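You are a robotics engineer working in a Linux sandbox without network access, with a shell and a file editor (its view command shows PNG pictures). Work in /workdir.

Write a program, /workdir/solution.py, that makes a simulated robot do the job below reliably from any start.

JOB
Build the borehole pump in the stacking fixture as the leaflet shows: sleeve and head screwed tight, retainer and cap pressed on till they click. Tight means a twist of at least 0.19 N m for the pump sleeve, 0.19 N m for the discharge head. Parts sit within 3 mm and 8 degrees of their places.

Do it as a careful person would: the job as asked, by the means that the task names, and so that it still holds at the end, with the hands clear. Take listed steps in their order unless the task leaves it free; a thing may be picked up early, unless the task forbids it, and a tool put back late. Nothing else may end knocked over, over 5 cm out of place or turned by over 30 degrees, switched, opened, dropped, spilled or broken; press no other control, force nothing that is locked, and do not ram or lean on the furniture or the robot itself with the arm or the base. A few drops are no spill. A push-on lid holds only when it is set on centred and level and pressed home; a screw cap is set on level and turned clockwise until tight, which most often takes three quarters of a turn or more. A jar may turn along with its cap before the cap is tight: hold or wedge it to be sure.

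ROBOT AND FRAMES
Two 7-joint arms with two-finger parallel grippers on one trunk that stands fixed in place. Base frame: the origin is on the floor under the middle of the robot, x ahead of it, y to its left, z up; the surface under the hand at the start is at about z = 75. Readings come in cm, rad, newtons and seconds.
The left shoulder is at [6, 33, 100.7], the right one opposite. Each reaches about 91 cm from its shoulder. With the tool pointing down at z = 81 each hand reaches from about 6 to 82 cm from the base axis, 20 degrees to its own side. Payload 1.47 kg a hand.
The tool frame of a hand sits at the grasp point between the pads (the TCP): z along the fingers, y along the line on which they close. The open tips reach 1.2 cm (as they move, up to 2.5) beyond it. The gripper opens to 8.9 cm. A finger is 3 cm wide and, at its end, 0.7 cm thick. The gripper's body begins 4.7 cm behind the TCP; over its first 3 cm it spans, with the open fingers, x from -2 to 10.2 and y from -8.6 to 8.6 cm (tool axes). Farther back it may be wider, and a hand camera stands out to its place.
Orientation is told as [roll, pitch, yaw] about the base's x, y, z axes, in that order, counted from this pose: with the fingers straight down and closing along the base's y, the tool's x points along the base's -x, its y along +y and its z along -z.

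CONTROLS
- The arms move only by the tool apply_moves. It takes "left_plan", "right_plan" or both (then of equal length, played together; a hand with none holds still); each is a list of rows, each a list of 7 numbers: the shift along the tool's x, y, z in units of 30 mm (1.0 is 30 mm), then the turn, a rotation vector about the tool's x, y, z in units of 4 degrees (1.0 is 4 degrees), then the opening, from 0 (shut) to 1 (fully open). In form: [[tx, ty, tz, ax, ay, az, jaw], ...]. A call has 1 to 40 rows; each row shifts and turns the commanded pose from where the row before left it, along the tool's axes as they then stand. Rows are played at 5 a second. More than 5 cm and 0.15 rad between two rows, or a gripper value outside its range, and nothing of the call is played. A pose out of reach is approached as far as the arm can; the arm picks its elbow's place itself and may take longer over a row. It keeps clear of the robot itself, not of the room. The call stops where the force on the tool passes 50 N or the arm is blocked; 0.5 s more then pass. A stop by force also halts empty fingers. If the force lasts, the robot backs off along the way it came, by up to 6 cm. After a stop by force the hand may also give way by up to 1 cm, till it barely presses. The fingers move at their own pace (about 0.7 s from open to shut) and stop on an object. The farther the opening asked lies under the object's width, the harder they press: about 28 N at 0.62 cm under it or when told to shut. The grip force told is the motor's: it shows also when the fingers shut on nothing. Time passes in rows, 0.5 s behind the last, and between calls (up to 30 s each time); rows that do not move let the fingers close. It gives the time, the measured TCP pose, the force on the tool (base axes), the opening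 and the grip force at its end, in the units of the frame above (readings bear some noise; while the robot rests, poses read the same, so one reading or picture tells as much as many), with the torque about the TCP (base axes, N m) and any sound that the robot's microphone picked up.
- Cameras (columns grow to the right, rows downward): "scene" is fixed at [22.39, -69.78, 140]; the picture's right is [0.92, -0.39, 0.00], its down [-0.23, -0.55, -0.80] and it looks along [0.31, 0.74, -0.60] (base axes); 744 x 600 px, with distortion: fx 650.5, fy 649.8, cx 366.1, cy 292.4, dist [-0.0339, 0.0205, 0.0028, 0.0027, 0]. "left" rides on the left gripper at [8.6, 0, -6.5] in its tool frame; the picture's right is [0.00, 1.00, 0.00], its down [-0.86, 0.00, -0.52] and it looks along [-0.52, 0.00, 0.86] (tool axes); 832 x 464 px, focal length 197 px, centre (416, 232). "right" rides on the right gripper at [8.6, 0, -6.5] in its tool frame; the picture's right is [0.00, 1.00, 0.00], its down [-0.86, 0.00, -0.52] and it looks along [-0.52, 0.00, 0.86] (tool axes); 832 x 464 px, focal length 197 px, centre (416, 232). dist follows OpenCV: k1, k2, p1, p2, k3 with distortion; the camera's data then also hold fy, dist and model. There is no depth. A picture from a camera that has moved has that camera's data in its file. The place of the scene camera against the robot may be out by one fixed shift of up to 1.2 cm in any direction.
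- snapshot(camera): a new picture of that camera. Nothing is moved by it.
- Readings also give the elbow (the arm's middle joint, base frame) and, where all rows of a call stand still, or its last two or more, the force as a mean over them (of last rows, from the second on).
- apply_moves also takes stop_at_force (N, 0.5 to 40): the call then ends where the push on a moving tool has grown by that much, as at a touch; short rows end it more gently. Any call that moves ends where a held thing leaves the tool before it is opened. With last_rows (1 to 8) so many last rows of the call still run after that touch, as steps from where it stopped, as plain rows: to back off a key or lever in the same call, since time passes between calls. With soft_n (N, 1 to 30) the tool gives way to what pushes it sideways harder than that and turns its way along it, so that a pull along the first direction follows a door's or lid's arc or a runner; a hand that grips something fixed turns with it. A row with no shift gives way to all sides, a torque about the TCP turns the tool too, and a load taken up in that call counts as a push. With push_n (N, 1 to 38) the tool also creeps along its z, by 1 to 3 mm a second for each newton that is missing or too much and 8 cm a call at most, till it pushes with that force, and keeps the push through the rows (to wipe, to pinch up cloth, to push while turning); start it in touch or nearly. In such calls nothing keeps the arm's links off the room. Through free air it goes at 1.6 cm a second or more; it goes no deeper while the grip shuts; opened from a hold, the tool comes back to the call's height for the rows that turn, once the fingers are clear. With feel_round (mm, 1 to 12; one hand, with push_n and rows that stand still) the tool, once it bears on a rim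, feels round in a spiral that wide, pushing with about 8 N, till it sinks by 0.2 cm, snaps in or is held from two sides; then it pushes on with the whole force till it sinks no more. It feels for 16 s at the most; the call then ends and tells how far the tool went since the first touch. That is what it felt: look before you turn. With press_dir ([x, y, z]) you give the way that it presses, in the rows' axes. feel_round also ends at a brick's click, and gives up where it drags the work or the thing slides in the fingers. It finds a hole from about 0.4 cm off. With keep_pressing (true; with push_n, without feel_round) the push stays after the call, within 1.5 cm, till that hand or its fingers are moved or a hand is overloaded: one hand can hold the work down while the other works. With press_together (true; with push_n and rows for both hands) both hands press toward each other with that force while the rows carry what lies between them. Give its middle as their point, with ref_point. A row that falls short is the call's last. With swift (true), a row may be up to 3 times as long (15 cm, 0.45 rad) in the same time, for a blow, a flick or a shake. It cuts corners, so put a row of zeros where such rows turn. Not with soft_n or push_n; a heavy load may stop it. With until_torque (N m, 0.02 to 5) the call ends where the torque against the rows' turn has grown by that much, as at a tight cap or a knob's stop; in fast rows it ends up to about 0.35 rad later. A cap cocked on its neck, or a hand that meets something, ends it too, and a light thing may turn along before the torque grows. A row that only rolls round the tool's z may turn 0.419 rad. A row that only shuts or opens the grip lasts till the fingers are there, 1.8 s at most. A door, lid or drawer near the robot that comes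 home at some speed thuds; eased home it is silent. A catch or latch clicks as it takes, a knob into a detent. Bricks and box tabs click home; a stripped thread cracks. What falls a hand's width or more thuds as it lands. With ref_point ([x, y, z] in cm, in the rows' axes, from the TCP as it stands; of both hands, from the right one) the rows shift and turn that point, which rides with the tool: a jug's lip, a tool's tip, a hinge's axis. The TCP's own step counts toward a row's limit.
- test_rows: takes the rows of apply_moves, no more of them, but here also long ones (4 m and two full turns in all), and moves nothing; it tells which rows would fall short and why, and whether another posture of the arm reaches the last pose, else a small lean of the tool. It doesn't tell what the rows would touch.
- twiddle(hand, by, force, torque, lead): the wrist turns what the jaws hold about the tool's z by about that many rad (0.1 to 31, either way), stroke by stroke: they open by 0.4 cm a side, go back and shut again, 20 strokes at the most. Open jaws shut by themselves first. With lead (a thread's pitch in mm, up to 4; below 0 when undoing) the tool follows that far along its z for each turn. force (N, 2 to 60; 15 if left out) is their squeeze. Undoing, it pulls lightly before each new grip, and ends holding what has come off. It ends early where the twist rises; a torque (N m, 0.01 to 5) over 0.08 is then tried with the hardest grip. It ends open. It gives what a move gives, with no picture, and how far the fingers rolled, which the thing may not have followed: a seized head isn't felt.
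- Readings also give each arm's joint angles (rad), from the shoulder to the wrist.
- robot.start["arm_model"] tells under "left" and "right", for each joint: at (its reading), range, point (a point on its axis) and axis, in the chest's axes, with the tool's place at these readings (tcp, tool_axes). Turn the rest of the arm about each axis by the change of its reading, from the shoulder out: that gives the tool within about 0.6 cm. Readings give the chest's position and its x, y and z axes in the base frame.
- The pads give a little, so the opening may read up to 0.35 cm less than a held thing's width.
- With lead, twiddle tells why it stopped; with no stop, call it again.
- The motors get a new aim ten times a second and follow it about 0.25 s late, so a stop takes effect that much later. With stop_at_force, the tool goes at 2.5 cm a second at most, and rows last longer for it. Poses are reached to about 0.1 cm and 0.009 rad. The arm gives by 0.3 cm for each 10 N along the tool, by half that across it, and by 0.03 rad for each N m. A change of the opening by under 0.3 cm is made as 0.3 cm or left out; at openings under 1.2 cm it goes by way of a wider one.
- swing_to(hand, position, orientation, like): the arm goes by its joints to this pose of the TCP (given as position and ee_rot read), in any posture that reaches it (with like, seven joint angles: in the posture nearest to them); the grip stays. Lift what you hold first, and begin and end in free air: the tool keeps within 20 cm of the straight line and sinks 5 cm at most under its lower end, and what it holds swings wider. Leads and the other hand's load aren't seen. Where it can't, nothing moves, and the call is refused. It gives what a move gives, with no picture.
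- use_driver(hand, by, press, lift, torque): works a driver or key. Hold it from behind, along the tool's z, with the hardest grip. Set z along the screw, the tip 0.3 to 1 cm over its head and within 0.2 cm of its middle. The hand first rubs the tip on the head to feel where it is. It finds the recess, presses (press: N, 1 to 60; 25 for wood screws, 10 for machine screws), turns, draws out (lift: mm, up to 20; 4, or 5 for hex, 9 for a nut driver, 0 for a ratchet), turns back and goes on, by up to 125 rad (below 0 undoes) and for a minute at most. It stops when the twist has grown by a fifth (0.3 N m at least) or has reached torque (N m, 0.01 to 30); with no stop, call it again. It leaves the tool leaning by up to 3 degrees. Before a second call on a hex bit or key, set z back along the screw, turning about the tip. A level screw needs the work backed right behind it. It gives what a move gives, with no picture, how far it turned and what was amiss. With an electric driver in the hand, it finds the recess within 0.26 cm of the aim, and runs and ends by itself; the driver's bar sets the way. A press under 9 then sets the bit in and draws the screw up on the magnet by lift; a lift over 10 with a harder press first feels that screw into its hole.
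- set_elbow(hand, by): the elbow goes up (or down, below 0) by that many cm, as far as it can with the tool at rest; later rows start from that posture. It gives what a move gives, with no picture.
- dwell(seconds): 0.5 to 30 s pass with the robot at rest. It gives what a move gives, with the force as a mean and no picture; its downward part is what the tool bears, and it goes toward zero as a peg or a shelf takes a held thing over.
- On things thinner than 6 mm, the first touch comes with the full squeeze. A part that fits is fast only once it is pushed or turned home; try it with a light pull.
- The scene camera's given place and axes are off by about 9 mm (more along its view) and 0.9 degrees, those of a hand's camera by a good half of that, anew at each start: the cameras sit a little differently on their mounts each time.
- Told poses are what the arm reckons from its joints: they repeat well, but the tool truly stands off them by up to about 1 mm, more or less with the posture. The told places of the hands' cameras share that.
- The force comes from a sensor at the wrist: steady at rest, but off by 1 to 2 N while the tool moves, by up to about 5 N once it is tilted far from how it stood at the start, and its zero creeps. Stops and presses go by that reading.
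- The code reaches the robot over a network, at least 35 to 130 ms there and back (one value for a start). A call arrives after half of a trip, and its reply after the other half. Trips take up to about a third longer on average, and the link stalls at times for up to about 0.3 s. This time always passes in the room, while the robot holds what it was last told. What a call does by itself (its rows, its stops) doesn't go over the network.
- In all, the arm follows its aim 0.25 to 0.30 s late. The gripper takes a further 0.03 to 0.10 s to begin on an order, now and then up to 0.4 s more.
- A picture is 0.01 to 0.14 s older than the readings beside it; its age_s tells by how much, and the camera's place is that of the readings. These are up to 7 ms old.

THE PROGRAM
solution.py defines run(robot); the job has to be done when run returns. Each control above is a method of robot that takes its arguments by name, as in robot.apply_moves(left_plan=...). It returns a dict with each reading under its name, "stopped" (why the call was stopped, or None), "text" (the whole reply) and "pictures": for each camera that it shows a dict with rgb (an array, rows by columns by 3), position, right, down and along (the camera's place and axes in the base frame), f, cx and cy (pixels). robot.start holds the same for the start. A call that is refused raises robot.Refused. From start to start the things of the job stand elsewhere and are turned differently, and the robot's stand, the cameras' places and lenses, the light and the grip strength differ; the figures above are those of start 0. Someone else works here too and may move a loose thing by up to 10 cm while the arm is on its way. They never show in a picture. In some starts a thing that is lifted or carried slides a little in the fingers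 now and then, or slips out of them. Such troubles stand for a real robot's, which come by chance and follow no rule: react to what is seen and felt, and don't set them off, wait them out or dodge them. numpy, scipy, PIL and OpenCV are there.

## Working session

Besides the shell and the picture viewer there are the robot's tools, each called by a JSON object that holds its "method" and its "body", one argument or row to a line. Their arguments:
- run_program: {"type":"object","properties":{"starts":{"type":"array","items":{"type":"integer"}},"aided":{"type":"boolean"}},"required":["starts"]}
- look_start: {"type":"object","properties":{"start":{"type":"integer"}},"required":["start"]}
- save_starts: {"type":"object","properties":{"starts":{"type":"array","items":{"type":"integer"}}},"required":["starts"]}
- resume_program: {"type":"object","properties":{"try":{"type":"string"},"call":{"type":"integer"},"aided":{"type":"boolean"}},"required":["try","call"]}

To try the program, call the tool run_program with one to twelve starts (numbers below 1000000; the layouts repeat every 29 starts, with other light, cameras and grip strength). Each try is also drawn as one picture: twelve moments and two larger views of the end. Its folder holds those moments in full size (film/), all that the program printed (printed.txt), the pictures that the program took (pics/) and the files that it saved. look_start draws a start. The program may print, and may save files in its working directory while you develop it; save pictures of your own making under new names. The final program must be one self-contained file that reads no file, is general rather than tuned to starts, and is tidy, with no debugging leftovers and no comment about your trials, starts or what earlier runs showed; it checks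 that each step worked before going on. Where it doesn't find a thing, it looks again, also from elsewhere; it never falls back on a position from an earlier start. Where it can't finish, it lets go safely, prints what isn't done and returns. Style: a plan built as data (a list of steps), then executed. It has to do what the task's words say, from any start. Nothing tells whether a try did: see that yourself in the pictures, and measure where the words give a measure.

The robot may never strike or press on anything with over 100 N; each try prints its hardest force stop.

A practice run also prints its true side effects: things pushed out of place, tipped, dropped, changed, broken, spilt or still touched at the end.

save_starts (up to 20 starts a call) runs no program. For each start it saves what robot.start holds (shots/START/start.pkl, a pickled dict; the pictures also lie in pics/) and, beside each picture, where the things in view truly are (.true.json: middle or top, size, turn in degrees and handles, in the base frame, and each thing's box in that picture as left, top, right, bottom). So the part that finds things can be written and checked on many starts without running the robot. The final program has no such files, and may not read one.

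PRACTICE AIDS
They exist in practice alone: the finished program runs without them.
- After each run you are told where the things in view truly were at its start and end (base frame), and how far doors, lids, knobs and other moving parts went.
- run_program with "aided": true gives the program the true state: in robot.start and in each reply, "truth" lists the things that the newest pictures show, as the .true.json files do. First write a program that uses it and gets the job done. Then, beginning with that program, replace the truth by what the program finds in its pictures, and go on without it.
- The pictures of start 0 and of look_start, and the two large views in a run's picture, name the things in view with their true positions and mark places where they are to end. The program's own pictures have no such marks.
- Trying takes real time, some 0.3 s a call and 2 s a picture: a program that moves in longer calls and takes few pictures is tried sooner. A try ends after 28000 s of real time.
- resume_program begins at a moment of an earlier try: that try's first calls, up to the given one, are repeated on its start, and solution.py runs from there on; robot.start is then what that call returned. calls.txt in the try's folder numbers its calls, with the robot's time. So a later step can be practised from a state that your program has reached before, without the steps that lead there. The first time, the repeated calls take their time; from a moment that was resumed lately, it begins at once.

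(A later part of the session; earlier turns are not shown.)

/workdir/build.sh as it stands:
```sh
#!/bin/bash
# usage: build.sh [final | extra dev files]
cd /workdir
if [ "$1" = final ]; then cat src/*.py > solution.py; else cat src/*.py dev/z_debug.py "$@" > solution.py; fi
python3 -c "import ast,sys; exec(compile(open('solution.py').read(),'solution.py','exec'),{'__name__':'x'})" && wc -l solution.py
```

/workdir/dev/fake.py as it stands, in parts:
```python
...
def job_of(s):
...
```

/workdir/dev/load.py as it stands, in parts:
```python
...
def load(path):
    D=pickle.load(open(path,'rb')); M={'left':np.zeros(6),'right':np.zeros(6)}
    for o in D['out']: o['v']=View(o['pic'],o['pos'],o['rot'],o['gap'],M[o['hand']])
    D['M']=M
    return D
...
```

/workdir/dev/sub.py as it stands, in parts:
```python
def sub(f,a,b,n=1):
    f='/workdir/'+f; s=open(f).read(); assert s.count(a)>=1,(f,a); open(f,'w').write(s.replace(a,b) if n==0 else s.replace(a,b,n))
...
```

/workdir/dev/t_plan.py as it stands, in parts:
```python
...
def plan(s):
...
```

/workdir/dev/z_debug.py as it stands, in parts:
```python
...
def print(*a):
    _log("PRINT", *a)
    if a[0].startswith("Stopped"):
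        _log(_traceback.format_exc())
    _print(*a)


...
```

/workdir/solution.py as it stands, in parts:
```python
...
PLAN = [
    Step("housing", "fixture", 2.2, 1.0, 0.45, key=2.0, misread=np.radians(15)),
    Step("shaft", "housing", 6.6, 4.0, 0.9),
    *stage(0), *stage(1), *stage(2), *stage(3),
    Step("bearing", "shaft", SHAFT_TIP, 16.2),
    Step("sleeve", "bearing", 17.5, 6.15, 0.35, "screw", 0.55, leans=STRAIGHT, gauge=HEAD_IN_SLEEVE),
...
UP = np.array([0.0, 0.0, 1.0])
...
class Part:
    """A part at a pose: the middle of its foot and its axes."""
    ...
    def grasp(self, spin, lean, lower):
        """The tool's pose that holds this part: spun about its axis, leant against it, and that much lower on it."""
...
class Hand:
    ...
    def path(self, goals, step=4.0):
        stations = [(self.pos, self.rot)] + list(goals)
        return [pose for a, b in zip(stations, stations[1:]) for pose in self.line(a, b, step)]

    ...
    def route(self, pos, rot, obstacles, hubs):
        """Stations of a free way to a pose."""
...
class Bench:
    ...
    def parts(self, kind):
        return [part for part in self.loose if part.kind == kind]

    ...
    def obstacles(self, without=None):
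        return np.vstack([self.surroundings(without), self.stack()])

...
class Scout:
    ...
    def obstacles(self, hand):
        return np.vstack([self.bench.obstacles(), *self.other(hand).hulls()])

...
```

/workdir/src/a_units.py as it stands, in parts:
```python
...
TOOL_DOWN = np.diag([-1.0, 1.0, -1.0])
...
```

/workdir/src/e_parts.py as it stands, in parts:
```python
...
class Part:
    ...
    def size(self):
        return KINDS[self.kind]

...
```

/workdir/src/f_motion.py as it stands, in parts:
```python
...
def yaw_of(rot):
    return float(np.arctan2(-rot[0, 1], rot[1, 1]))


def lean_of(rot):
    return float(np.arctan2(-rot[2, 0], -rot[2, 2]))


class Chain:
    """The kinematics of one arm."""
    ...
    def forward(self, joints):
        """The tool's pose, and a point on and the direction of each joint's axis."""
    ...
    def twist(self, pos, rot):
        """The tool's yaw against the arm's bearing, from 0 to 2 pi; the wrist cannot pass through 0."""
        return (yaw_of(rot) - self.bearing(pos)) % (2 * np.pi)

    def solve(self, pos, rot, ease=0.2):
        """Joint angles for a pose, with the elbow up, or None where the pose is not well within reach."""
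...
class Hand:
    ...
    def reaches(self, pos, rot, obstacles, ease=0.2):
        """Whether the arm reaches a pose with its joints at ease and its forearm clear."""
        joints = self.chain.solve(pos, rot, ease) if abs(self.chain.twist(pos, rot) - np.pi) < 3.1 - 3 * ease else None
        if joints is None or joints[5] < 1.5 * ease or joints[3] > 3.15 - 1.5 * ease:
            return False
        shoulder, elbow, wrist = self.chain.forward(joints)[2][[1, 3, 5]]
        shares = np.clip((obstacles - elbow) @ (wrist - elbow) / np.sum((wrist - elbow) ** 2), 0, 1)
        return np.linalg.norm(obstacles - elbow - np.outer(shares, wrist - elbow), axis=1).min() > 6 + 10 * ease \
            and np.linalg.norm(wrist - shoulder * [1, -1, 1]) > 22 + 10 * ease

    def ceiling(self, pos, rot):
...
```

{"method": "run_program", "body": {
  "starts": [160,158]
}}

```text
start 160: the program ran to its end; ended at 1057 s after 421 calls; force stops 0; side effects: none; picture: runs/036_start160/film.png
truly, at the start (base frame, cm): intake housing middle [43.0, 33.7, 77.8], turned 140.0 degrees; pump shaft middle [39.9, 19.2, 82.5], turned -103.0 degrees; stage impeller middle [32.3, 21.6, 76.2], turned 175.0 degrees; stage diffuser middle [25.7, 5.0, 76.2], turned 180.0 degrees; stage impeller middle [24.8, 41.8, 76.2], turned 97.0 degrees; stage diffuser middle [27.9, -26.7, 76.2], turned -9.0 degrees; stage impeller middle [27.0, 11.9, 76.2], turned 174.0 degrees; stage diffuser middle [24.0, -17.8, 76.2], turned 71.0 degrees; stage impeller middle [33.5, 8.3, 76.2], turned 59.0 degrees; stage diffuser middle [44.4, -12.3, 76.2], turned 158.0 degrees; top bearing middle [28.5, 28.5, 75.8], turned 175.0 degrees; valve poppet middle [21.7, -30.3, 76.8], turned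 -165.0 degrees; pump sleeve middle [28.8, -6.8, 77.7], turned -115.0 degrees; discharge head middle [29.7, -37.0, 77.5], turned 64.0 degrees; valve retainer middle [42.2, -24.3, 75.9], turned 142.0 degrees; outlet cap middle [50.5, -38.7, 75.6], turned -65.0 degrees
truly, at the end (base frame, cm): intake housing middle [43.0, 0.0, 78.8], turned 91.0 degrees; valve poppet middle [43.0, 0.0, 96.5], turned -19.0 degrees; pump sleeve middle [43.0, 0.0, 87.3], turned 77.0 degrees; discharge head middle [43.0, 0.0, 95.0], turned -24.0 degrees; valve retainer middle [43.0, 0.0, 97.8], turned 171.0 degrees; outlet cap middle [43.0, 0.0, 98.4], turned -20.0 degrees; shaft block middle [39.9, 19.2, 76.2], turned -103.0 degrees
Setback: the fingers did not close on the poppet.
Setback: the right hand was stopped on its way: it fell short.
Setback: the right hand was stopped on its way: it fell short.
Setback: the right hand was stopped on its way: it fell short.
Setback: the right hand was stopped on its way: it fell short.
Setback: the right hand was stopped on its way: it fell short.
Setback: the right hand was stopped on its way: it fell short.
Setback: the right hand was stopped on its way: it fell short.
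Setback: the right hand was stopped on its way: it fell short.
The pump is built.

start 158: the program ran to its end; ended at 866 s after 369 calls; force stops 0; side effects: none; picture: runs/036_start158/film.png
truly, at the start (base frame, cm): intake housing middle [46.6, 9.4, 77.8], turned 27.0 degrees; pump shaft middle [67.0, 24.8, 82.5], turned -113.0 degrees; stage impeller middle [70.4, 37.8, 76.2], turned -56.0 degrees; stage diffuser middle [63.9, -18.1, 76.2], turned 108.0 degrees; stage impeller middle [54.9, 27.3, 76.2], turned 61.0 degrees; stage diffuser middle [49.8, -4.6, 76.2], turned 75.0 degrees; stage impeller middle [41.1, 23.6, 76.2], turned -19.0 degrees; stage diffuser middle [47.2, -28.2, 76.2], turned 83.0 degrees; stage impeller middle [55.5, 37.9, 76.2], turned -79.0 degrees; stage diffuser middle [39.1, -16.3, 76.2], turned 128.0 degrees; top bearing middle [37.4, 38.4, 75.8], turned -95.0 degrees; valve poppet middle [80.3, -22.8, 76.8], turned -37.0 degrees; pump sleeve middle [55.3, -19.6, 77.7], turned -91.0 degrees; discharge head middle [64.4, -8.9, 77.5], turned -165.0 degrees; valve retainer middle [66.4, -35.1, 75.9], turned 44.0 degrees; outlet cap middle [68.7, -0.5, 75.6], turned -12.0 degrees
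truly, at the end (base frame, cm): intake housing middle [58.0, 5.0, 78.8], turned 30.0 degrees; pump shaft middle [58.0, 5.0, 85.9], turned -148.0 degrees; stage diffuser middle [58.1, 5.0, 90.0], turned 139.0 degrees; stage impeller middle [58.0, 5.0, 90.0], turned 32.0 degrees; stage diffuser middle [58.0, 5.0, 85.2], turned 0.0 degrees; stage diffuser middle [58.0, 5.0, 82.8], turned 114.0 degrees; stage diffuser middle [58.0, 5.0, 87.6], turned 129.0 degrees; top bearing middle [58.0, 5.0, 92.0], turned -141.0 degrees; pump sleeve middle [58.0, 5.0, 87.3], turned 35.0 degrees; discharge head middle [58.0, 5.0, 95.0], turned -153.0 degrees; outlet cap middle [58.0, 5.0, 98.4], turned 48.0 degrees
Setback: the right hand was stopped on its way: it fell short.
The pump is built.
```

```bash
cd /workdir; cp /tmp/final_v3.py solution.py; uptime; grep -n -B12 -A3 "fell short" runs/036_start160/log.txt | cut -c1-420 | head -70; echo ------; grep -B6 -A5 "fell short" runs/036_start158/log.txt | cut -c1-420; tail -1 runs/036_start160/log.txt
```

```text
 05:06:17 up 20:16,  0 users,  load average: 0.01, 0.12, 0.11
256-[329 763s]   lowered to 17.93 off axis [-0.12, -0.07] F [1.0, -1.0, -3.0] gap 4.00
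257-[330 829s]   <twiddle> fingers rolled: 18.326 | strokes: 7 F [0.9, -0.4, -0.2] T [0.07, 0.12, -0.01]
258-[331 850s]   <twiddle> fingers rolled: 0.349 | strokes: 2 | stopped: the twist at the wrist rose to the torque asked for F [0.7, -0.3, -0.3] T [0.05, 0.09, -0.01]
259-[333 853s] BUILT head
260-[333 853s] choose None
261-[333 853s] choose right poppet [21.8, -30.4, 75.0] tilt 0 yaw 0 spin 300 lean -0.75 lower 0.0
262-[335 861s]     fit poppet r7 sup 0.87 at [21.76, -30.35, 75.0] d [-0.03, 0.04, 0.0] tilt [0.0, 0.0]
263-[338 865s]     fit poppet r4 sup 0.88 at [21.74, -30.33, 75.0] d [-0.02, 0.02, 0.0] tilt [0.0, 0.0]
264-[341 870s] PRINT Setback: the fingers did not close on the poppet.
265-[341 870s] choose None
266-[341 870s] choose right poppet [21.7, -30.3, 75.0] tilt 0 yaw 0 spin 75 lean -0.75 lower 0.0
267-[342 883s]   <apply_moves> right hand out of reach, approached as far as the arm can: row 37 (row 37: joint 1, 2 at its end (1 is at the shoulder); short by 2.2 cm and 0.0 rad) F [0.9, -0.6, -0.6] T [0.03, 0.08, -0.09]
268:[342 883s] PRINT Setback: the right hand was stopped on its way: it fell short.
269-[342 883s] choose None
270-[342 883s] choose right poppet [21.7, -30.3, 75.0] tilt 0 yaw 0 spin 195 lean 0.52 lower 0.0
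271-[343 889s]   <apply_moves> right hand out of reach, approached as far as the arm can: row 6 (row 6: the arm would meet the robot's body; short by 1.1 cm and 0.105 rad) F [0.7, -0.4, -0.2] T [0.04, 0.06, -0.02]
272:[343 889s] PRINT Setback: the right hand was stopped on its way: it fell short.
273-[343 889s] choose None
274-[343 889s] choose left poppet [21.7, -30.3, 75.0] tilt 0 yaw 0 spin 45 lean -0.52 lower 0.0
275-[344 895s]   <apply_moves> right hand out of reach, approached as far as the arm can: row 2 (row 2: joint 1, 2 at its end (1 is at the shoulder); short by 2.5 cm and 0.087 rad) F [0.9, -0.3, -0.6] T [0.02, 0.09, -0.03]
276:[344 895s] PRINT Setback: the right hand was stopped on its way: it fell short.
277-[344 895s] choose None
278-[344 895s] choose left poppet [21.7, -30.3, 75.0] tilt 0 yaw 0 spin 45 lean -0.52 lower 0.0
279-[345 900s]   <apply_moves> right hand out of reach, approached as far as the arm can: row 2 (row 2: joint 1, 2 at its end (1 is at the shoulder); short by 3.0 cm and 0.105 rad) F [0.5, -0.5, -0.4] T [0.06, 0.04, -0.02]
280:[345 900s] PRINT Setback: the right hand was stopped on its way: it fell short.
281-[345 900s] choose None
282-[345 900s] choose left poppet [21.7, -30.3, 75.0] tilt 0 yaw 0 spin 45 lean -0.52 lower 0.0
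283-[346 905s]   <apply_moves> right hand out of reach, approached as far as the arm can: row 2 (row 2: joint 1, 2 at its end (1 is at the shoulder); short by 2.9 cm and 0.087 rad) F [0.8, -0.3, -0.4] T [0.02, 0.07, -0.02]
284:[346 905s] PRINT Setback: the right hand was stopped on its way: it fell short.
285-[346 905s] choose None
286-[346 905s] choose left poppet [21.7, -30.3, 75.0] tilt 0 yaw 0 spin 45 lean -0.52 lower 0.0
287-[347 910s]   <apply_moves> right hand out of reach, approached as far as the arm can: row 2 (row 2: joint 1, 2 at its end (1 is at the shoulder); short by 2.5 cm and 0.087 rad) F [0.6, -0.4, 0.0] T [0.06, 0.06, -0.02]
288:[347 910s] PRINT Setback: the right hand was stopped on its way: it fell short.
289-[347 910s] choose None
290-[347 910s] choose left poppet [21.7, -30.3, 75.0] tilt 0 yaw 0 spin 45 lean -0.52 lower 0.0
291-[348 915s]   <apply_moves> right hand out of reach, approached as far as the arm can: row 2 (row 2: joint 1, 2 at its end (1 is at the shoulder); short by 2.4 cm and 0.07 rad) F [0.5, -0.2, -0.3] T [0.02, 0.04, -0.01]
292:[348 915s] PRINT Setback: the right hand was stopped on its way: it fell short.
293-[348 915s] choose None
294-[348 915s] choose left poppet [21.7, -30.3, 75.0] tilt 0 yaw 0 spin 45 lean -0.52 lower 0.0
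295-[349 920s]   <apply_moves> right hand out of reach, approached as far as the arm can: row 2 (row 2: joint 1, 2 at its end (1 is at the shoulder); short by 2.0 cm and 0.07 rad) F [0.8, -0.5, -0.8] T [0.03, 0.09, -0.01]
296:[349 920s] PRINT Setback: the right hand was stopped on its way: it fell short.
297-[349 920s] choose None
298-[349 920s] choose left poppet [21.7, -30.3, 75.0] tilt 0 yaw 0 spin 45 lean -0.52 lower 0.0
299-[353 935s]     fit poppet r7 sup 0.94 at [21.72, -30.3, 75.0] d [-0.02, 0.03, 0.0] tilt [0.0, 0.0]
------
[342 804s]   lowered to 21.99 off axis [-0.04, -0.08] F [0.3, 0.8, 0.3] gap 3.60
[347 812s]   <apply_moves> heard: snap F [-3.9, -3.1, 28.2] T [-0.24, 0.37, 0.06]
[347 812s]   pressed 28 at [58.08, 4.95, 101.12] F [-3.1, -2.2, 20.5]
[348 813s] BUILT retainer
[348 813s] choose right cap [68.8, -0.3, 75.0] tilt 0 yaw 0 spin 225 lean 0.00 lower 0.0
[349 824s]   <apply_moves> right hand out of reach, approached as far as the arm can: row 6 (row 6: the arm is stretched; short by 2.2 cm and 0.052 rad) F [-0.4, 0.1, -0.2] T [-0.01, -0.06, 0.01]
[349 824s] PRINT Setback: the right hand was stopped on its way: it fell short.
[349 824s] choose right cap [68.8, -0.3, 75.0] tilt 0 yaw 0 spin 150 lean 0.00 lower 0.0
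[351 831s]     fit cap r7 sup 0.91 at [68.64, -0.48, 75.0] d [-0.13, -0.17, 0.0] tilt [0.0, 0.0]
[354 836s]     fit cap r4 sup 0.85 at [68.67, -0.45, 75.0] d [0.03, 0.03, 0.0] tilt [0.0, 0.0]
[355 837s]   closed gap 4.28 joints [0.5, 1.1, 0.0, 0.9, -0.0, 1.2, 1.0]
[358 846s]     fit cap r3 sup 0.97 at [54.79, 3.18, 100.16] d [-0.06, -0.09, -0.03] tilt [1.0, 0.6]
[421 1057s] cpu 106 s, peak 338 MB
```

```bash
cd /workdir; python3 - <<'EOF'
exec(open('/workdir/dev/load.py').read())
R=pickle.load(open('runs/036_start160/replies.pkl','rb'))
st=R[0][2]; ch=Chain(st,'right'); print(ch.range.T)
for n in range(333,353):
    name,kw,r=R[n]
    if name=='snapshot': continue
    rot=Rotation.from_euler('xyz',r['right_ee_rot']).as_matrix()@TOOL_DOWN; pos=np.array(r['right_position'])
    j=ch.solve(pos,rot,0.0)
    print(n,name,[k for k in kw if 'plan' in k],len(kw.get('right_plan',[])),pos,round(np.degrees(yaw_of(rot))),round(lean_of(rot),2),'tw',round(ch.twist(pos,rot),2),np.array(r['right_joint angles']).round(2),'elbow',r['right_elbow'],'gap',r['right_finger_gap'],'\n        plain',None if j is None else j.round(2))
EOF
```

```text
[[-3.054 -2.025 -3.054 -0.052 -3.054 -1.658 -3.054]
 [ 3.054  2.059  3.054  3.159  3.054  3.107  3.054]]
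333 apply_moves ['right_plan'] 4 [ 43.09   0.01 101.12] -138 -0.01 tw 3.14 [ 0.37  0.06  0.37  1.85 -0.03  1.23  0.02] elbow [11.61, -28.79, 129.6] gap 7.63 
        plain [ 0.73  0.06  0.    1.85 -0.01  1.23  0.01]
334 apply_moves ['right_plan'] 19 [ 22.54 -31.62  84.4 ] -60 -0.75 tw 5.16 [ 0.6  -0.7  -1.16  2.84 -0.13  1.24 -2.27] elbow [-5.48, -46.8, 124.37] gap 3.17 
        plain [-0.33 -0.32 -0.13  2.82  0.37  1.31 -2.76]
336 apply_moves ['right_plan'] 1 [ 22.59 -31.55  84.37] -60 -0.75 tw 5.16 [ 0.6  -0.7  -1.16  2.84 -0.13  1.24 -2.27] elbow [-5.59, -46.79, 124.39] gap 3.17 
        plain [-0.33 -0.32 -0.13  2.82  0.37  1.3  -2.76]
337 apply_moves ['right_plan'] 9 [ 22.56 -31.58  80.6 ] -60 -0.75 tw 5.16 [ 0.74 -0.58 -1.33  2.86 -0.13  1.08 -2.36] elbow [-1.61, -46.89, 125.89] gap 3.17 
        plain [-0.31 -0.18 -0.13  2.84  0.41  1.16 -2.84]
339 apply_moves ['right_plan'] 2 [ 22.66 -31.66  80.75] -60 -0.75 tw 5.16 [ 0.74 -0.58 -1.33  2.86 -0.13  1.09 -2.36] elbow [-1.69, -46.91, 125.9] gap 0.0 
        plain [-0.31 -0.18 -0.13  2.84  0.41  1.17 -2.83]
340 apply_moves ['right_plan'] 2 [ 22.66 -31.66  80.76] -60 -0.75 tw 5.16 [ 0.74 -0.58 -1.33  2.86 -0.13  1.09 -2.36] elbow [-1.69, -46.91, 125.9] gap 3.19 
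        plain [-0.31 -0.18 -0.13  2.84  0.41  1.17 -2.83]
341 apply_moves ['right_plan'] 1 [ 22.51 -31.57  84.42] -60 -0.75 tw 5.16 [ 0.59 -0.7  -1.15  2.84 -0.13  1.24 -2.27] elbow [-5.7, -46.6, 124.39] gap 3.19 
        plain [-0.33 -0.33 -0.14  2.83  0.37  1.3  -2.76]
342 apply_moves ['right_plan'] 40 [ 22.16 -28.95 107.92] 75 -0.75 tw 1.07 [-3.06 -2.02 -0.57  2.17  0.28  2.64 -0.79] elbow [34.0, -27.91, 92.0] gap 3.19 
        plain [ 0.64 -0.61  0.14  2.33 -0.35  2.04  2.5 ]
343 apply_moves ['right_plan'] 21 [ 22.19 -29.21 102.5 ] 103 -0.45 tw 1.57 [-3.06 -2.02 -0.46  2.39  0.11  2.79 -1.41] elbow [34.19, -28.39, 92.29] gap 3.19 
        plain [ 0.57 -1.05  0.16  2.66 -0.28  1.7   1.97]
344 apply_moves ['right_plan'] 10 [ 22.63 -30.21 102.76] 105 -0.42 tw 1.67 [-3.06 -2.02 -0.42  2.4   0.15  2.8  -1.43] elbow [34.19, -28.73, 92.39] gap 3.19 
        plain [ 0.49 -1.09  0.16  2.67 -0.27  1.67  1.84]
345 apply_moves ['right_plan'] 9 [ 22.94 -31.1  102.9 ] 107 -0.41 tw 1.76 [-3.07 -2.02 -0.39  2.4   0.19  2.81 -1.44] elbow [34.31, -28.99, 92.49] gap 3.19 
        plain [ 0.42 -1.13  0.16  2.68 -0.26  1.65  1.75]
346 apply_moves ['right_plan'] 9 [ 23.34 -31.92 103.06] 109 -0.39 tw 1.83 [-3.06 -2.02 -0.35  2.41  0.24  2.81 -1.43] elbow [34.3, -29.01, 92.41] gap 3.19 
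        plain [ 0.35 -1.15  0.15  2.69 -0.25  1.63  1.65]
347 apply_moves ['right_plan'] 9 [ 23.71 -32.96 103.21] 111 -0.37 tw 1.93 [-3.07 -2.02 -0.31  2.41  0.28  2.82 -1.45] elbow [34.41, -29.3, 92.59] gap 3.19 
        plain [ 0.27 -1.18  0.14  2.7  -0.24  1.6   1.53]
348 apply_moves ['right_plan'] 9 [ 24.18 -34.03 103.36] 112 -0.35 tw 2.02 [-3.06 -2.02 -0.26  2.41  0.34  2.82 -1.44] elbow [34.4, -29.4, 92.59] gap 3.19 
        plain [ 0.19 -1.2   0.13  2.7  -0.22  1.57  1.41]
349 apply_moves ['right_plan'] 8 [ 24.92 -35.85 103.49] 116 -0.31 tw 2.17 [-3.06 -2.02 -0.18  2.41  0.43  2.82 -1.44] elbow [34.41, -29.72, 92.61] gap 3.19 
        plain [ 0.04 -1.2   0.1   2.7  -0.19  1.52  1.21]
350 apply_moves ['right_plan'] 8 [ 32.01 -51.91 103.08] 144 -0.0 tw 3.14 [-2.92 -1.86  0.5   2.15  1.12  2.61 -1.39] elbow [35.2, -28.79, 96.6] gap 3.19 
        plain [-0.63 -0.54 -0.    2.36  0.    1.33 -0.  ]
351 swing_to [] 0 [ 32.01 -52.01 102.99] 144 -0.0 tw 3.14 [-0.64 -0.54  0.    2.36  0.    1.32 -0.  ] elbow [-2.4, -26.7, 128.6] gap 3.19 
        plain [-0.63 -0.54 -0.    2.36  0.    1.32 -0.  ]
352 apply_moves ['left_plan'] 0 [ 32.   -52.01 103.  ] 144 -0.0 tw 3.14 [-0.64 -0.54  0.01  2.36  0.01  1.32 -0.  ] elbow [-2.39, -26.7, 128.5] gap 3.19 
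        plain [-0.63 -0.54 -0.    2.36  0.    1.32 -0.  ]
```

```bash
cd /workdir; grep -h "out of reach" runs/*/log.txt | sed 's/.*(row [0-9]*: //; s/; short.*//' | sort | uniq -c | sort -rn; echo; grep -c "fell short" runs/0{2,3}*/printed.txt | grep -v ":0"; grep -l "did not close on the poppet" runs/*/printed.txt; grep -n "poppet" src/e_parts.py src/d_shapes.py
```

```text
      8 the arm is stretched
      7 joint 1, 2 at its end (1 is at the shoulder)
      6 the arm would meet the other arm
      1 the arm would meet the robot's body

runs/024_start71/printed.txt:1
runs/034_start158/printed.txt:1
runs/034_start160/printed.txt:8
runs/036_start158/printed.txt:1
runs/036_start160/printed.txt:8
runs/034_start160/printed.txt
runs/036_start160/printed.txt
src/e_parts.py:70:    "poppet": Kind(([(1.1, 0), (1.4, 0.55), (1.4, 0.95)], [(0.6, 0.95), (0.6, 3.7)]),
src/d_shapes.py:18:    "poppet": Shape([(0, 1.1, 0.03, 0.55), (0, 1.38, 0.55, 0.95), (0, 0.6, 0.1, 3.57)],
```

```bash
cd /workdir; sed -n 1,175p src/e_parts.py; grep -n -A6 "def tip_reach" src/*.py; cat dev/plan_all.sh; cat dev/t_plan.py | head -80
```

```text
# ---------------------------------------------------------------- the parts

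@dataclass(frozen=True)
class Kind:
    """A kind of part: its outline, how it is held and how it can come to rest."""
    pieces: tuple            # convex pieces of its outline, each of (radius, height) from the foot up
    width: float = 0.0       # between the pads, when it stands
    low: float = 0.0         # height over its foot at which the fingertips then end
    band: tuple = ()         # where it is held when it has fallen: width, lowest and highest height
    colour: str = "steel"
    rests: tuple = (0,)      # tilts in degrees

    @cached_property
    def outline(self):
        return np.vstack(self.pieces)

    @cached_property
    def height(self):
        return self.outline[:, 1].max()

    @cached_property
    def radius(self):
        return self.outline[:, 0].max()

    @cached_property
    def play(self):
        """How far it can slide down in the fingers and still be held."""
        return max(0.5, self.height - self.low - 1.0)

    @cached_property
    def surface(self):
        points = []
        for piece in self.pieces:
            outline = [(0, piece[0][1]), *piece, (0, piece[-1][1])]
            for (r0, z0), (r1, z1) in zip(outline, outline[1:]):
                for share in np.linspace(0, 1, int(np.hypot(r1 - r0, z1 - z0) / 0.9) + 2)[1:]:
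                    radius = r0 + share * (r1 - r0)
                    points.append(ring(radius, z0 + share * (z1 - z0), int(radius * 7) + 4))
        return np.vstack(points)

    @cached_property
    def sections(self):
        """Radius and height of some cuts through it."""
        cuts = []
        for piece in self.pieces:
            radii, heights = np.transpose(piece)
            count = int(np.ptp(heights) / 1.5) + 2
            levels = heights[0] + np.ptp(heights) * (np.arange(count) + 0.5) / count
            cuts += [(np.interp(z, heights, radii), z) for z in levels]
        return cuts


KINDS = {
    "housing": Kind(([(2.3, 0), (2.8, 1.2), (2.8, 4.5), (2.4, 5.6)],),
                    5.55, 2.0, (5.55, 2.4, 3.4), "steel", (0, 90, 180)),
    "shaft": Kind(([(0.9, 0), (0.9, 2.5)], [(0.55, 2.5), (0.55, 12.2), (0.4, 13.8)]),
                  1.05, 9.6, (1.05, 9.6, 9.6), "steel", (0, 92, 103, 80)),
    "impeller": Kind(([(2.0, 0), (2.0, 1.0)], [(0.8, 1.0), (0.8, 2.4)]),
                     1.56, 1.2, (3.95, 0.5, 0.5), "white", (0, 90, 131, 180)),
    "diffuser": Kind(([(2.4, 0), (2.4, 2.4)],),
                     4.8, 0.45, (4.8, 1.2, 1.2), "black", (0, 90, 180)),
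    "bearing": Kind(([(2.4, 0), (2.4, 1.2), (0.9, 1.6)],),
                    4.71, 0.25, (4.71, 0.6, 0.6), "yellow", (0, 90, 165, 180)),
    "sleeve": Kind(([(2.7, 0), (2.7, 13.4)],),
                   5.35, 8.5, (5.35, 3.4, 10.0), "steel", (0, 90)),
    "head": Kind(([(2.4, 0), (2.8, 1.55), (2.8, 2.8)], [(2.0, 2.8), (2.0, 5.0)]),
                 3.96, 3.05, (5.55, 2.2, 2.2), "yellow", (0, 90, 110, 180)),
    "poppet": Kind(([(1.1, 0), (1.4, 0.55), (1.4, 0.95)], [(0.6, 0.95), (0.6, 3.7)]),
                   1.2, 2.7, (2.75, 0.75, 0.75), "white", (0, 107)),
    "retainer": Kind(([(1.4, 0), (1.8, 0.6), (1.8, 1.8)],),
                     3.55, 0.85, (3.55, 1.1, 1.1), "green", (0, 90, 180)),
    "cap": Kind(([(2.15, 0), (2.15, 1.3)],),
                4.23, 0.3, (4.23, 0.55, 0.55), "red", (0, 90, 180)),
    "fixture": Kind(([(3.8, 1.0), (3.8, 2.2)],)),
    "block": Kind(([(4.2, 0), (4.2, 0.6)], [(1.9, 0.6), (1.9, 2.4)])),
}
SHAFT_IN_BLOCK = 0.6
SPINS = np.radians(np.arange(0, 360, 15))


@dataclass(eq=False)
class Part:
    """A part at a pose: the middle of its foot and its axes."""
    kind: str
    pos: np.ndarray
    rot: np.ndarray = field(default_factory=lambda: np.eye(3))
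    tried: list = field(default_factory=list)    # the tool's axes in each attempt to take it

    @classmethod
    def resting(cls, kind, spot, tilt=0.0, yaw=0.0):
        """A part that rests with its middle over a spot, its top tilted toward a heading."""
        part = cls(kind, np.zeros(3), turn(yaw * UP) @ turn([0, tilt, 0]))
        part.pos = spot - part.spot
        return part

    @property
    def shape(self):
        return SHAPES[self.kind]

    @property
    def size(self):
        return KINDS[self.kind]

    @property
    def tilt(self):
        return float(np.arccos(np.clip(self.rot[2, 2], -1, 1)))

    @property
    def yaw(self):
        return float(np.arctan2(self.rot[1, 2], self.rot[0, 2]))

    @property
    def upright(self):
        return bool(self.rot[2, 2] > 0.9)

    @property
    def lying(self):
        return bool(abs(self.rot[2, 2]) < 0.9)

    @property
    def width(self):
        return self.size.width if self.upright else self.size.band[0]

    @property
    def middle(self):
        return self.world(self.size.height / 2 * UP)

    @property
    def top(self):
        return float(self.surface()[:, 2].max())

    @property
    def spot(self):
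        """The place under its middle, at the height of its lowest point."""
        return np.r_[self.middle[:2], self.pos[2] + (self.size.outline @ [-np.sin(self.tilt), np.cos(self.tilt)]).min()]

    def local(self, points):
        return (points - self.pos) @ self.rot

    def world(self, points):
        return self.pos + np.asarray(points, float) @ self.rot.T

    def moved(self, change):
        return Part(self.kind, self.pos + change[:3], turn(change[3:6]) @ self.rot)

    def swung(self, angle):
        return Part(self.kind, self.middle + turn(angle * UP) @ (self.pos - self.middle), turn(angle * UP) @ self.rot)

    def reversed(self):
        return Part(self.kind, self.world(self.size.height * UP), self.rot @ turn([0, np.pi, 0]))

    def become(self, other):
        self.pos, self.rot = other.pos, other.rot

    def surface(self):
        return self.world(self.size.surface)

    def hulls(self):
        return [self.world(np.vstack([ring(r, z) for r, z in piece])) for piece in self.size.pieces]

    def boxes(self):
        heights = np.linspace(0, self.size.height, int(self.size.height / 2) + 2)
        slices = [self.world(np.vstack([ring(self.size.radius, a), ring(self.size.radius, b)]))
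                  for a, b in zip(heights, heights[1:])]
        return np.array([(points.min(0), points.max(0)) for points in slices])

    def pattern(self):
        """Points that show the part's colour in this pose, and pairs of points around it."""
        inside = self.world(np.vstack([ring(0.75 * r, z, 6) for r, z in self.size.sections]))
        surface, ways = self.surface(), ring(1, 0, 8)
        around = [surface[(surface @ way).argmax()] + 0.7 * way for way in ways]
        if self.lying:
            around += [self.world([0, side * (r + 0.8), z]) for r, z in self.size.sections for side in (-1, 1)]
src/a_units.py:35:def tip_reach(gap):
src/a_units.py-36-    """How far the fingertips reach beyond the TCP at this opening."""
src/a_units.py-37-    return float(np.interp(gap, [0, 2.0, 3.5, 5.3, 7.0, FULL_GAP], [2.48, 2.5, 2.42, 2.18, 1.82, 1.2]))
src/a_units.py-38-
src/a_units.py-39-
src/a_units.py-40-def ring(radius, z, count=12):
src/a_units.py-41-    return radius * heading(np.arange(count) * 2 * np.pi / count) + z * UP
#!/bin/bash
cd /workdir; export OMP_NUM_THREADS=1
timeout 560 python3 dev/t_plan.py $(seq 0 2 28) > /tmp/p0.txt 2>&1 & timeout 560 python3 dev/t_plan.py $(seq 1 2 27) > /tmp/p1.txt 2>&1; wait
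grep -A12 Traceback /tmp/p0.txt /tmp/p1.txt -h | tail -8
cat /tmp/p0.txt /tmp/p1.txt | grep '^[0-9]' | sort -n | sed -E 's/(imp|dif)[LR](-34)? //g; s/(hou|sha|bea|pop|ret|cap)[LR] //g' | cut -c1-260
exec(open('/workdir/dev/fake.py').read())
def play(self,poses,**o):
    assert len(poses)
    for p,r in poses[::3]:
        if self.chain.solve(p,r,0.02) is None: BAD.append(p.round(0).tolist()); break
    ROWS[0]+=len(poses)
    self.pos,self.rot=poses[-1]; self.at,self.at_rot=poses[-1]
    if self.load is not None and self.held().spot[2]<75: self.pos=self.at=self.at+(75-self.held().spot[2])*UP
Hand.play=play; Hand.raise_elbow=lambda s:None
def grip(self,o): self.opening=o; self.gap=o if o>0 else self.want
Hand.grip=grip
J=Builder
J.look=lambda s,h:None; J.confirm=lambda *a,**k:None; J.check_load=lambda *a:None; Bench.refresh=lambda *a:None
J.sight_mouth=lambda s,h,st,v:s.base(h,st)+st.entry*UP
foot_angle=lambda *a:0.3; bore_angle=lambda *a:0.2
LEAN=[]
def fit(b,*a,**k):
    if b.kind=='stem tip' and len(LEAN)%4<3:
        LEAN.append(1); return b.moved(np.r_[0.6*heading(len(LEAN)*1.05),0,0,0]),1
    if b.kind=='stem tip': LEAN.append(1)
    return b,1
_lf=J.look_from
def lf(s,h,p):
    o=_lf(s,h,p); h.want=1.2 if s.bench.built and s.bench.built[-1].kind=='poppet' and h.opening==4.2 else getattr(h,'want',0)
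    if not o and h.opening==4.2: MSG.append('(nopinch)')
    return o
J.look_from=lf
borne_out=lambda *a:True
J.screw=J.click=J.release
J.height_of_load=lambda s,h:h.errand.seat-0.3*FLIP*h.errand.on_bench
_pick=J.pick
def pick(s,st,h,p,g):
    lean=g[1]; h.want=p.width; MSG.append(f'{p.kind[:3]}{h.name[0].upper()}'+(f'{np.degrees(lean):.0f}' if lean else '')+(f'/{g[2]}' if g[2] else '')); _pick(s,st,h,p,g)
J.pick=pick
_sd=J.set_down
def sd(s,h,*a): _sd(s,h,*a); MSG.append('v%d,%d'%tuple((s.bench.loose[-1].spot-s.bench.fixture.pos)[:2])); return 0.0
J.set_down=sd
_van=J.glance
def van(*a):
    o=_van(*a)
    if not o: MSG.append('(novantage)')
    return o
J.glance=van
_low=J.lower
J.lower=lambda s,h,st:_low(s,h,st[:-1]+[(np.r_[st[-1][0][:2],75+h.errand.seat],0.12)])
FLIP=1
_pr=print
def print(*a,**k):
    if 'leans on' in str(a[0]): pass
    elif str(a[0]).startswith('Setback'): MSG.append('<%s>'%a[0])
    else: _pr(*a,**k)
def plan(s):
    global MSG,BAD,ROWS
    j=job_of(s); j.active=j.hands[0]; MSG=[]; BAD=[]; ROWS=[0]; t0=time.time()
    for k in j.missing(): MSG.append('no-'+k)
    J.scour=lambda s,k:[]
    try:
        for st in PLAN:
            if j.bench.parts(st.kind): j.carry_out(st)
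            else: j.bench.built.append(Part(st.kind,j.bench.fixture.pos+st.seat*UP))
        j.park(j.active)
    except (Trouble,Setback) as e: MSG.append('!!! '+str(e))
    print(s,' '.join(MSG),BAD[:2] or '',ROWS[0],'%.0fs'%(time.time()-t0),flush=True)
    return j
if __name__=='__main__':
    for s in (map(int,sys.argv[1:]) if len(sys.argv)>1 else range(29)): plan(s)
```

```bash
cd /workdir; sed -n 175,230p src/e_parts.py; cat dev/fake.py; cat > /tmp/wr.py <<'EOF'
exec(open('/workdir/dev/load.py').read())
out=[]
for f in sorted(glob.glob('runs/0[23]*/replies.pkl')):
    try: R=pickle.load(open(f,'rb'))
    except Exception as e: continue
    st=R[0][2]
    if 'arm_model' not in st: continue
    C={h:Chain(st,h) for h in ('left','right')}; m=(99,); j3=0; el=999
    for n,(name,kw,r) in enumerate(R):
        if isinstance(r,str) or name=='snapshot': continue
        for h in C:
            if h+'_plan' in kw:
                j=np.array(r[h+'_joint angles']); P=C[h].forward(j)[2]
                d=np.linalg.norm((P[5]-P[1])[:2]); m=min(m,(round(d,1),n,h)); j3=max(j3,abs(j[2])); el=min(el,P[3][2])
    out.append((m,f.split('/')[1],round(j3,2),round(el)))
for o in sorted(out)[:14]: print(o)
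print(len(out), sorted(o[2] for o in out)[-12:], sorted(o[3] for o in out)[:12])
EOF
python3 /tmp/wr.py
```

```text
            around += [self.world([0, side * (r + 0.8), z]) for r, z in self.size.sections for side in (-1, 1)]
        around = np.array(around) * [1, 1, 0]
        return [(self.size.colour, inside)], outline_pairs(around, around + surface[:, 2].max() * UP)

    def grips(self, lean):
        """The ways to hold this part with this lean, as (spin, lean, lower)."""
        lowers = (0.0, 1.8, 3.6, 5.4) if self.lying and self.kind == "shaft" else (0.0,)
        return [(spin, lean, lower) for spin in ((0.0, np.pi) if self.lying else SPINS) for lower in lowers]

    def grasp(self, spin, lean, lower):
        """The tool's pose that holds this part: spun about its axis, leant against it, and that much lower on it."""
        rot, tip = attitude(spin, lean), tip_reach(self.width)
        tool = self.rot @ rot
        if self.upright:
            along = -np.sign(rot[2, 0]) * min(0.5, abs(lean))
            height = self.size.low + (1.5 - abs(along)) * abs(np.sin(lean))
            return self.world(height * UP) - tool @ [along, 0, tip], tool
        # As far inside the pads as their lowest corner allows over what the part rests on.
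        centre = self.world((self.size.band[2 if np.cos(lean) > 0 else 1] - lower) * UP)
        spare, sine, cosine = centre[2] - self.spot[2] - 0.18, max(abs(tool[2, 0]), 1e-3), max(-tool[2, 2], 1e-3)
        depth = min(max(1.0, self.size.radius - 0.9), max(spare / 2, spare - 1.5 * sine) / cosine)
        inset = min(1.5, (spare - depth * cosine) / sine + 0.01 / sine)
        return centre - tool @ [-np.sign(tool[2, 0]) * (1.5 - inset), 0, tip - depth], tool
# kinematic stand-in for the robot: checks planning code without the simulator
exec(open('/workdir/dev/load.py').read())
FIX=pickle.load(open('/workdir/dev/fix.pkl','rb'))
def truth(s):
    T={}
    for f in glob.glob(f'/workdir/shots/{s}/pics/*.true.json'):
        for t in json.load(open(f))['things']: T[(t['name'],tuple(t['centre']))]=t
    return list(T.values())
def parts_of(things,s=0):
    out=[]
    for t in things:
        k=t['name'].split()[-1]; c=np.array(t['centre'][:2]+[75.])
        if k not in KINDS or k in('block','fixture'): continue
        out.append(Part.resting(k,c,np.pi/2,np.radians(t['yaw']+90*(s%29 in(6,7,21)))) if k=='sleeve' else Part(k,c+0.6*UP*(k=='shaft')))
    return out
class R0:
    Refused=Exception
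    def __init__(s,start): s.start=start
def job_of(s):
    st=pickle.load(open(f'/workdir/shots/{s}/start.pkl','rb')); j=Builder(R0(st)); F,foot,yaw=FIX[s]
    j.bench=Bench(Leaflet(foot,yaw),Part('fixture',F))
    for p in parts_of(truth(s),s): j.bench.add(p)
    for h in j.hands:
        j.axis[h]=F
        pos=np.array([max(32.0,F[0]-16),h.chain.side*52.0,103]); h.pos=h.at=pos; h.rot=h.at_rot=attitude(h.chain.bearing(pos)+np.pi)
    return j
((np.float64(9.7), 290, 'left'), '020_start9', np.float64(2.42), 104)
((np.float64(14.2), 148, 'left'), '022_start54', np.float64(2.87), 99)
((np.float64(15.2), 7, 'left'), '022_start39', np.float64(2.6), 114)
((np.float64(15.2), 84, 'left'), '028_start126', np.float64(2.08), 114)
((np.float64(16.1), 7, 'left'), '024_start68', np.float64(2.59), 117)
((np.float64(16.2), 491, 'left'), '023_start61', np.float64(2.32), 105)
((np.float64(17.7), 57, 'left'), '020_start25', np.float64(2.32), 113)
((np.float64(17.9), 6, 'left'), '031_start54', np.float64(2.36), 115)
((np.float64(17.9), 6, 'left'), '032_start54', np.float64(2.35), 115)
((np.float64(18.2), 102, 'left'), '021_start2', np.float64(1.97), 105)
((np.float64(19.4), 140, 'right'), '020_start28', np.float64(2.28), 113)
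((np.float64(19.6), 199, 'left'), '020_start23', np.float64(2.63), 109)
((np.float64(19.6), 297, 'right'), '022_start57', np.float64(2.79), 111)
((np.float64(19.6), 315, 'right'), '022_start47', np.float64(2.05), 113)
58 [np.float64(2.47), np.float64(2.59), np.float64(2.6), np.float64(2.6), np.float64(2.63), np.float64(2.64), np.float64(2.69), np.float64(2.73), np.float64(2.76), np.float64(2.79), np.float64(2.87), np.float64(2.87)] [92, 92, 94, 95, 99, 102, 103, 103, 103, 104, 104, 104]
```

```bash
cd /workdir; time bash dev/plan_all.sh > /tmp/plan_v3.txt; cat /tmp/plan_v3.txt
```

```text
0 difR-15 sleR-74 v-13,-16 heaR v-11,-30 sleR123 v-12,-16 sleL45 v-12,18 sleL heaR  1979 40s
1 sleL-90 v-3,34 heaR v3,-18 heaL v3,-18 sleL123 v-13,18 sleR45 v-11,-14 sleL heaR popR-15  2091 23s
2 sleR45 v-5,-36 impR-15 impR-43 heaR v-14,-1 sleR123 v-11,-18 sleL-74 v-7,18 sleL heaL popR15  2016 22s
3 sleR45 v-5,-18 heaR v15,-33 sleR123 v-5,-18 sleL-74 v-15,11 sleL heaR popR-15 capR-30 v-5,-18  2145 40s
4 sleL33 v-13,16 difR-15 heaL v-14,-19 sleL123 v-14,16 sleR-60 v-1,-18 sleL heaL popR-15 capR-43 v-7,-18  2196 55s
5 sleL45 v-13,12 heaR v-5,-18 sleL123 v-7,18 sleR45 v-17,-2 sleL heaL retR-15 v-7,-18 v-5,-18  2243 37s
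6 sleR-74 v-3,-16 heaR v5,-24 sleR123 v-7,-17 sleL45 v-11,19 sleL heaR  1993 61s
7 sleR-90 v-1,-28 beaL-15 heaR v4,-17 sleR123 v-9,-18 sleL-74 v-7,18 sleL heaR popR-15  2110 15s
8 beaL-15 sleR45 v-7,-18 heaR v-16,0 sleR123 v-7,-18 sleL45 v-12,18 sleL heaL  1991 16s
9 sleL60 v1,28 impL-30 heaL v-3,-14 sleL123 v-7,20 sleR45 v-17,-12 sleR heaR  2001 25s
10 houL-15 impL-30 impR-30 difR-15 sleR45 v-7,-18 heaR v-2,-31 sleR123 v-7,-18 sleL45 v-7,24 sleL heaR  2014 24s
11 sleR-74 v-5,-18 heaL v9,6 sleR123 v-4,-17 sleL45 v-11,20 sleL heaL  2058 19s
12 sleR45 v-6,-16 heaR v18,-36 sleR123 v-7,-18 sleL45 v-4,18 sleL heaR  2010 19s
13 v-7,14 sleR45 v-7,-18 heaR v6,-13 sleR123 v-7,-18 sleR45 v-7,-18 sleR heaR popR-15  2043 24s
14 sleR74 v-15,-22 heaR v3,-13 sleR123 v-15,-22 sleL-60 v-7,26 sleL heaR  1985 16s
15 sleL45 v11,24 impL-30 difL-15 beaL-30 heaR-15 v-11,-16 heaL v-11,-16 sleL123 v-17,12 sleR-74 v-17,-4 sleR heaR popR30 v-11,-16  2172 30s
16 sleR45 v-3,-18 retR-43 v-17,8 houR-15 difR-30 beaL-15 heaR-15 v-11,-30 heaL v-11,-30 sleR123 v-1,-18 sleL-60 v-9,22 sleL heaL  2331 34s
17 sleL-74 v-9,32 beaL-15 heaL v-12,9 sleL123 v-6,22 sleR-60 v-4,-18 sleL heaL popR-15 v-5,-18  2101 25s
18 difR-15 sleR45 v-13,-22 heaR v1,-24 sleR123 v-13,-22 sleL-90 v-7,20 sleL heaR  1971 18s
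19 sleR45 v-1,-26 heaR v-9,-39 sleR123 v0,-20 sleR45 v0,-26 sleR heaR  1915 20s
20 sleL-90 v-9,20 houL-15 impL-15 difL-15 heaR v-5,-20 heaL v-5,-20 sleL123 v-13,18 sleR-60 v-17,-24 sleL heaR  2249 129s
21 sleR45 v-5,-14 beaL-15 heaR v16,-31 sleR123 v-7,-18 sleL45 v-7,18 sleL heaR  2042 16s
22 impL-15 impL-30 sleR45 v-4,-18 heaR v-8,-30 sleR123 v-5,-17 sleL60 v-17,12 sleL heaR  2039 15s
23 sleR45 v1,-18 difR-15 heaR v-10,-25 sleR123 v1,-18 sleL60 v-9,18 sleL heaR  2000 17s
24 sleR-90 v-1,-26 heaR v-14,-26 sleR123 v-1,-26 sleL60 v-7,20 sleL heaR  1998 17s
25 impL-15 impR-30 difR-30 sleR45 v-17,-8 heaR v0,-15 sleR123 v-17,-8 sleL45 v-13,18 sleR heaR  2007 24s
26 sleL45 v-5,18 heaR v-11,-22 heaL v-11,-22 sleL123 v-5,18 sleL45 v-5,18 sleL heaR  1955 18s
27 impL-30 sleR60 v-7,-18 heaR v-17,0 sleR123 v-3,-22 sleR45 v-7,-18 sleL heaL v-5,-18  1993 80s
28 difR-15 sleR45 v-17,-12 heaR v-5,-20 sleR123 v-17,-12 sleL45 v-13,18 sleL heaR  2023 15s
real	8m20.534s
user	14m2.406s
sys	0m3.496s
```

```bash
cd /workdir; rm -rf /tmp/src_v3; cp -r src /tmp/src_v3; python3 - <<'EOF'
exec(open('dev/sub.py').read())
sub('src/f_motion.py','''        """Whether the arm reaches a pose with its joints at ease and its forearm clear."""''',
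'''        """Whether the arm reaches a pose with its joints at ease, its forearm clear and its wrist off the shoulders."""''')
sub('src/f_motion.py','''            and np.linalg.norm(wrist - shoulder * [1, -1, 1]) > 22 + 10 * ease
''','''            and np.linalg.norm(wrist - shoulder * [1, -1, 1]) > 22 + 10 * ease \\
            and np.linalg.norm((wrist - shoulder)[:2]) > 8 + 20 * ease
''')
sub('src/e_parts.py','''            height = self.size.low + (1.5 - abs(along)) * abs(np.sin(lean))
''','''            highest = max(self.size.height - 0.65, 2.0)    # so that leaning pads do not pass over a stem's tip
            height = min(self.size.low + (1.5 - abs(along)) * abs(np.sin(lean)), highest)
''')
EOF
awk 'length>120{print FILENAME": "length}' src/*.py; cat dev/t_fuzz.py | head -50
```

```text
# dropped parts in random poses: how many picks does fetch need?
src=open('/workdir/dev/t_plan.py').read().split("def plan(s):")[0]; exec(src)
def sd(s,h,*a):
    load=h.load; t=release_tilt(load); n=len(s.bench.loose); s.bench.dropped.clear()
    keep=[]; _f=Bench.forget; Bench.forget=lambda b,p,dropped=False:keep.append(p)
    _lg=J.let_go; last=[]
    J.let_go=lambda s,h,c:(last.append(h.held()),_lg(s,h,c))
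    try: _sd(s,h,*a)
    finally: Bench.forget=_f; J.let_go=_lg
    p=s.bench.loose[-1]
    if keep: p.become(Part.resting(p.kind,p.spot,0.0 if t<0.8 else t,last[0].yaw))
    MSG.append('v%d,%d@%d'%(*(p.spot-s.bench.fixture.pos)[:2],np.degrees(p.tilt))); return 0.0
J.set_down=sd; J.seek=lambda s,k:s.bench.parts(k); FLIP=-1
seed=int(sys.argv[1]); rng=np.random.default_rng(seed)
for trial in range(int(sys.argv[2])):
    s=int(rng.integers(29)); j=job_of(s); b=j.bench; j.active=j.hands[0]; MSG=[]; BAD=[]; ROWS=[0]; t0=time.time()
    kinds=sys.argv[3:] or list(STEP_OF); kind=kinds[rng.integers(len(kinds))]
    k=int(rng.choice([i for i,st in enumerate(PLAN) if st.kind==kind])); step=PLAN[k]
    for st in PLAN[:k+1]:
        if b.parts(st.kind): home=b.parts(st.kind)[0]; b.loose.remove(home)
    b.built=[Part(st.kind,b.fixture.pos+(st.seat-st.sinks)*UP) for st in PLAN[:k]]
    others=[p for p in b.loose if p.kind==kind]
    tilt=np.radians(rng.choice(KINDS[kind].rests[1:] if kind!='shaft' else [92]))
    for _ in range(200):
        spot=np.r_[(home.spot+(b.fixture.pos-home.spot)*rng.uniform())[:2]+rng.normal(0,4,2),75.]
        part=Part.resting(kind,b.on_floor(spot),tilt,rng.uniform(-np.pi,np.pi))
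        if cdist(part.surface(),b.obstacles()).min()>0.9 and spot[0]>b.fixture.pos[0]-23 and (part.spot[2]<75.5 or kind not in('sleeve','shaft')): break
    for p in others: p.kind_=p.kind; p.kind='cap' if 0 else p.kind
    b.loose.append(part); b.sleeve_proved=kind!='sleeve'
    J.seek=lambda s,kk:[p for p in s.bench.parts(kk) if p not in others]
    head='%d.%d s%d %s@%d (%d,%d)'%(seed,trial,s,kind,np.degrees(tilt),*(spot-b.fixture.pos)[:2])
    try: j.carry_out(step)
    except (Trouble,Setback) as e: MSG.append('!!! '+str(e))
    _pr(head,' '.join(MSG)[:260],BAD[:1] or '','%.0fs'%(time.time()-t0),flush=True)
```

```bash
cd /workdir; time bash dev/plan_all.sh > /tmp/plan_v4.txt; diff <(sed -E 's/ [0-9]+s$//' /tmp/plan_v3.txt) <(sed -E 's/ [0-9]+s$//' /tmp/plan_v4.txt); wc -l /tmp/plan_v4.txt
```

```text
8c8
< 7 sleR-90 v-1,-28 beaL-15 heaR v4,-17 sleR123 v-9,-18 sleL-74 v-7,18 sleL heaR popR-15  2110
---
> 7 sleR-90 v-1,-28 beaL-15 heaR v4,-17 sleR123 v-9,-18 sleL-74 v-7,18 sleL heaR popR-15  2117
11c11
< 10 houL-15 impL-30 impR-30 difR-15 sleR45 v-7,-18 heaR v-2,-31 sleR123 v-7,-18 sleL45 v-7,24 sleL heaR  2014
---
> 10 houL-15 impL-30 impR-30 difR-15 sleR45 v-7,-18 heaR v-2,-31 sleR123 v-7,-18 sleL45 v-7,24 sleL heaR  2022
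29 /tmp/plan_v4.txt
real	7m44.881s
user	13m34.928s
sys	0m4.289s
```

```bash
cd /workdir; ./build.sh final; cp solution.py /tmp/final_v4.py; cat > /tmp/t160.py <<'EOF'
src=open('/workdir/dev/t_plan.py').read().split("def plan(s):")[0]; exec(src)
j=job_of(15); b=j.bench; MSG=[]; BAD=[]; ROWS=[0]
b.built=[Part(st.kind,b.fixture.pos+(st.seat-st.sinks)*UP) for st in PLAN[:13]]
b.loose=[p for p in b.loose if p.kind in('poppet','retainer','cap')]
p=b.parts('poppet')[0]; p.pos=np.array([21.7,-30.3,75.]); h=j.active=j.hands[1]
pos,rot=p.grasp(np.radians(300),-0.75,0); print(b.fixture.pos,pos)
h.pos=h.at=pos+3.8*UP; h.rot=h.at_rot=rot; h.gap=h.opening=3.2
pos,rot=p.grasp(np.radians(75),-0.75,0)
st=h.route(pos+3.8*UP,rot,j.obstacles(h),[(38,0),(38,-30)])
for s_ in st: print(s_[0],round(np.degrees(yaw_of(s_[1]))),round(lean_of(s_[1]),2))
d=[]
for q,r in h.path(st):
    jj=h.chain.solve(q,r,0.0); P=h.chain.forward(jj)[2] if jj is not None else None
    d.append(None if P is None else round(float(np.linalg.norm((P[5]-P[1])[:2]))))
print(d)
EOF
timeout 200 python3 /tmp/t160.py
```

```text
2176 solution.py
[43.4  0.4 75. ] [ 22.366 -31.454  80.214]
[ 22.366 -31.454 101.514] -60 -0.75
[ 38.      0.    101.514] -60 -0.75
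[ 22.045 -29.013 101.514] 75 -0.75
[ 22.045 -29.013  84.014] 75 -0.75
[22, 22, 22, 22, 22, 22, 22, 23, 25, 27, 29, 31, 34, 37, 34, 31, 28, 25, 22, 20, 17, 16, 14, 13, 12, 11, 11, 11, 11, 12, 13, 14, 15, 16, 18, 19, 20, 20, 21, 22, 22, 22, 23, 23, 23, 23, 23, 23]
```

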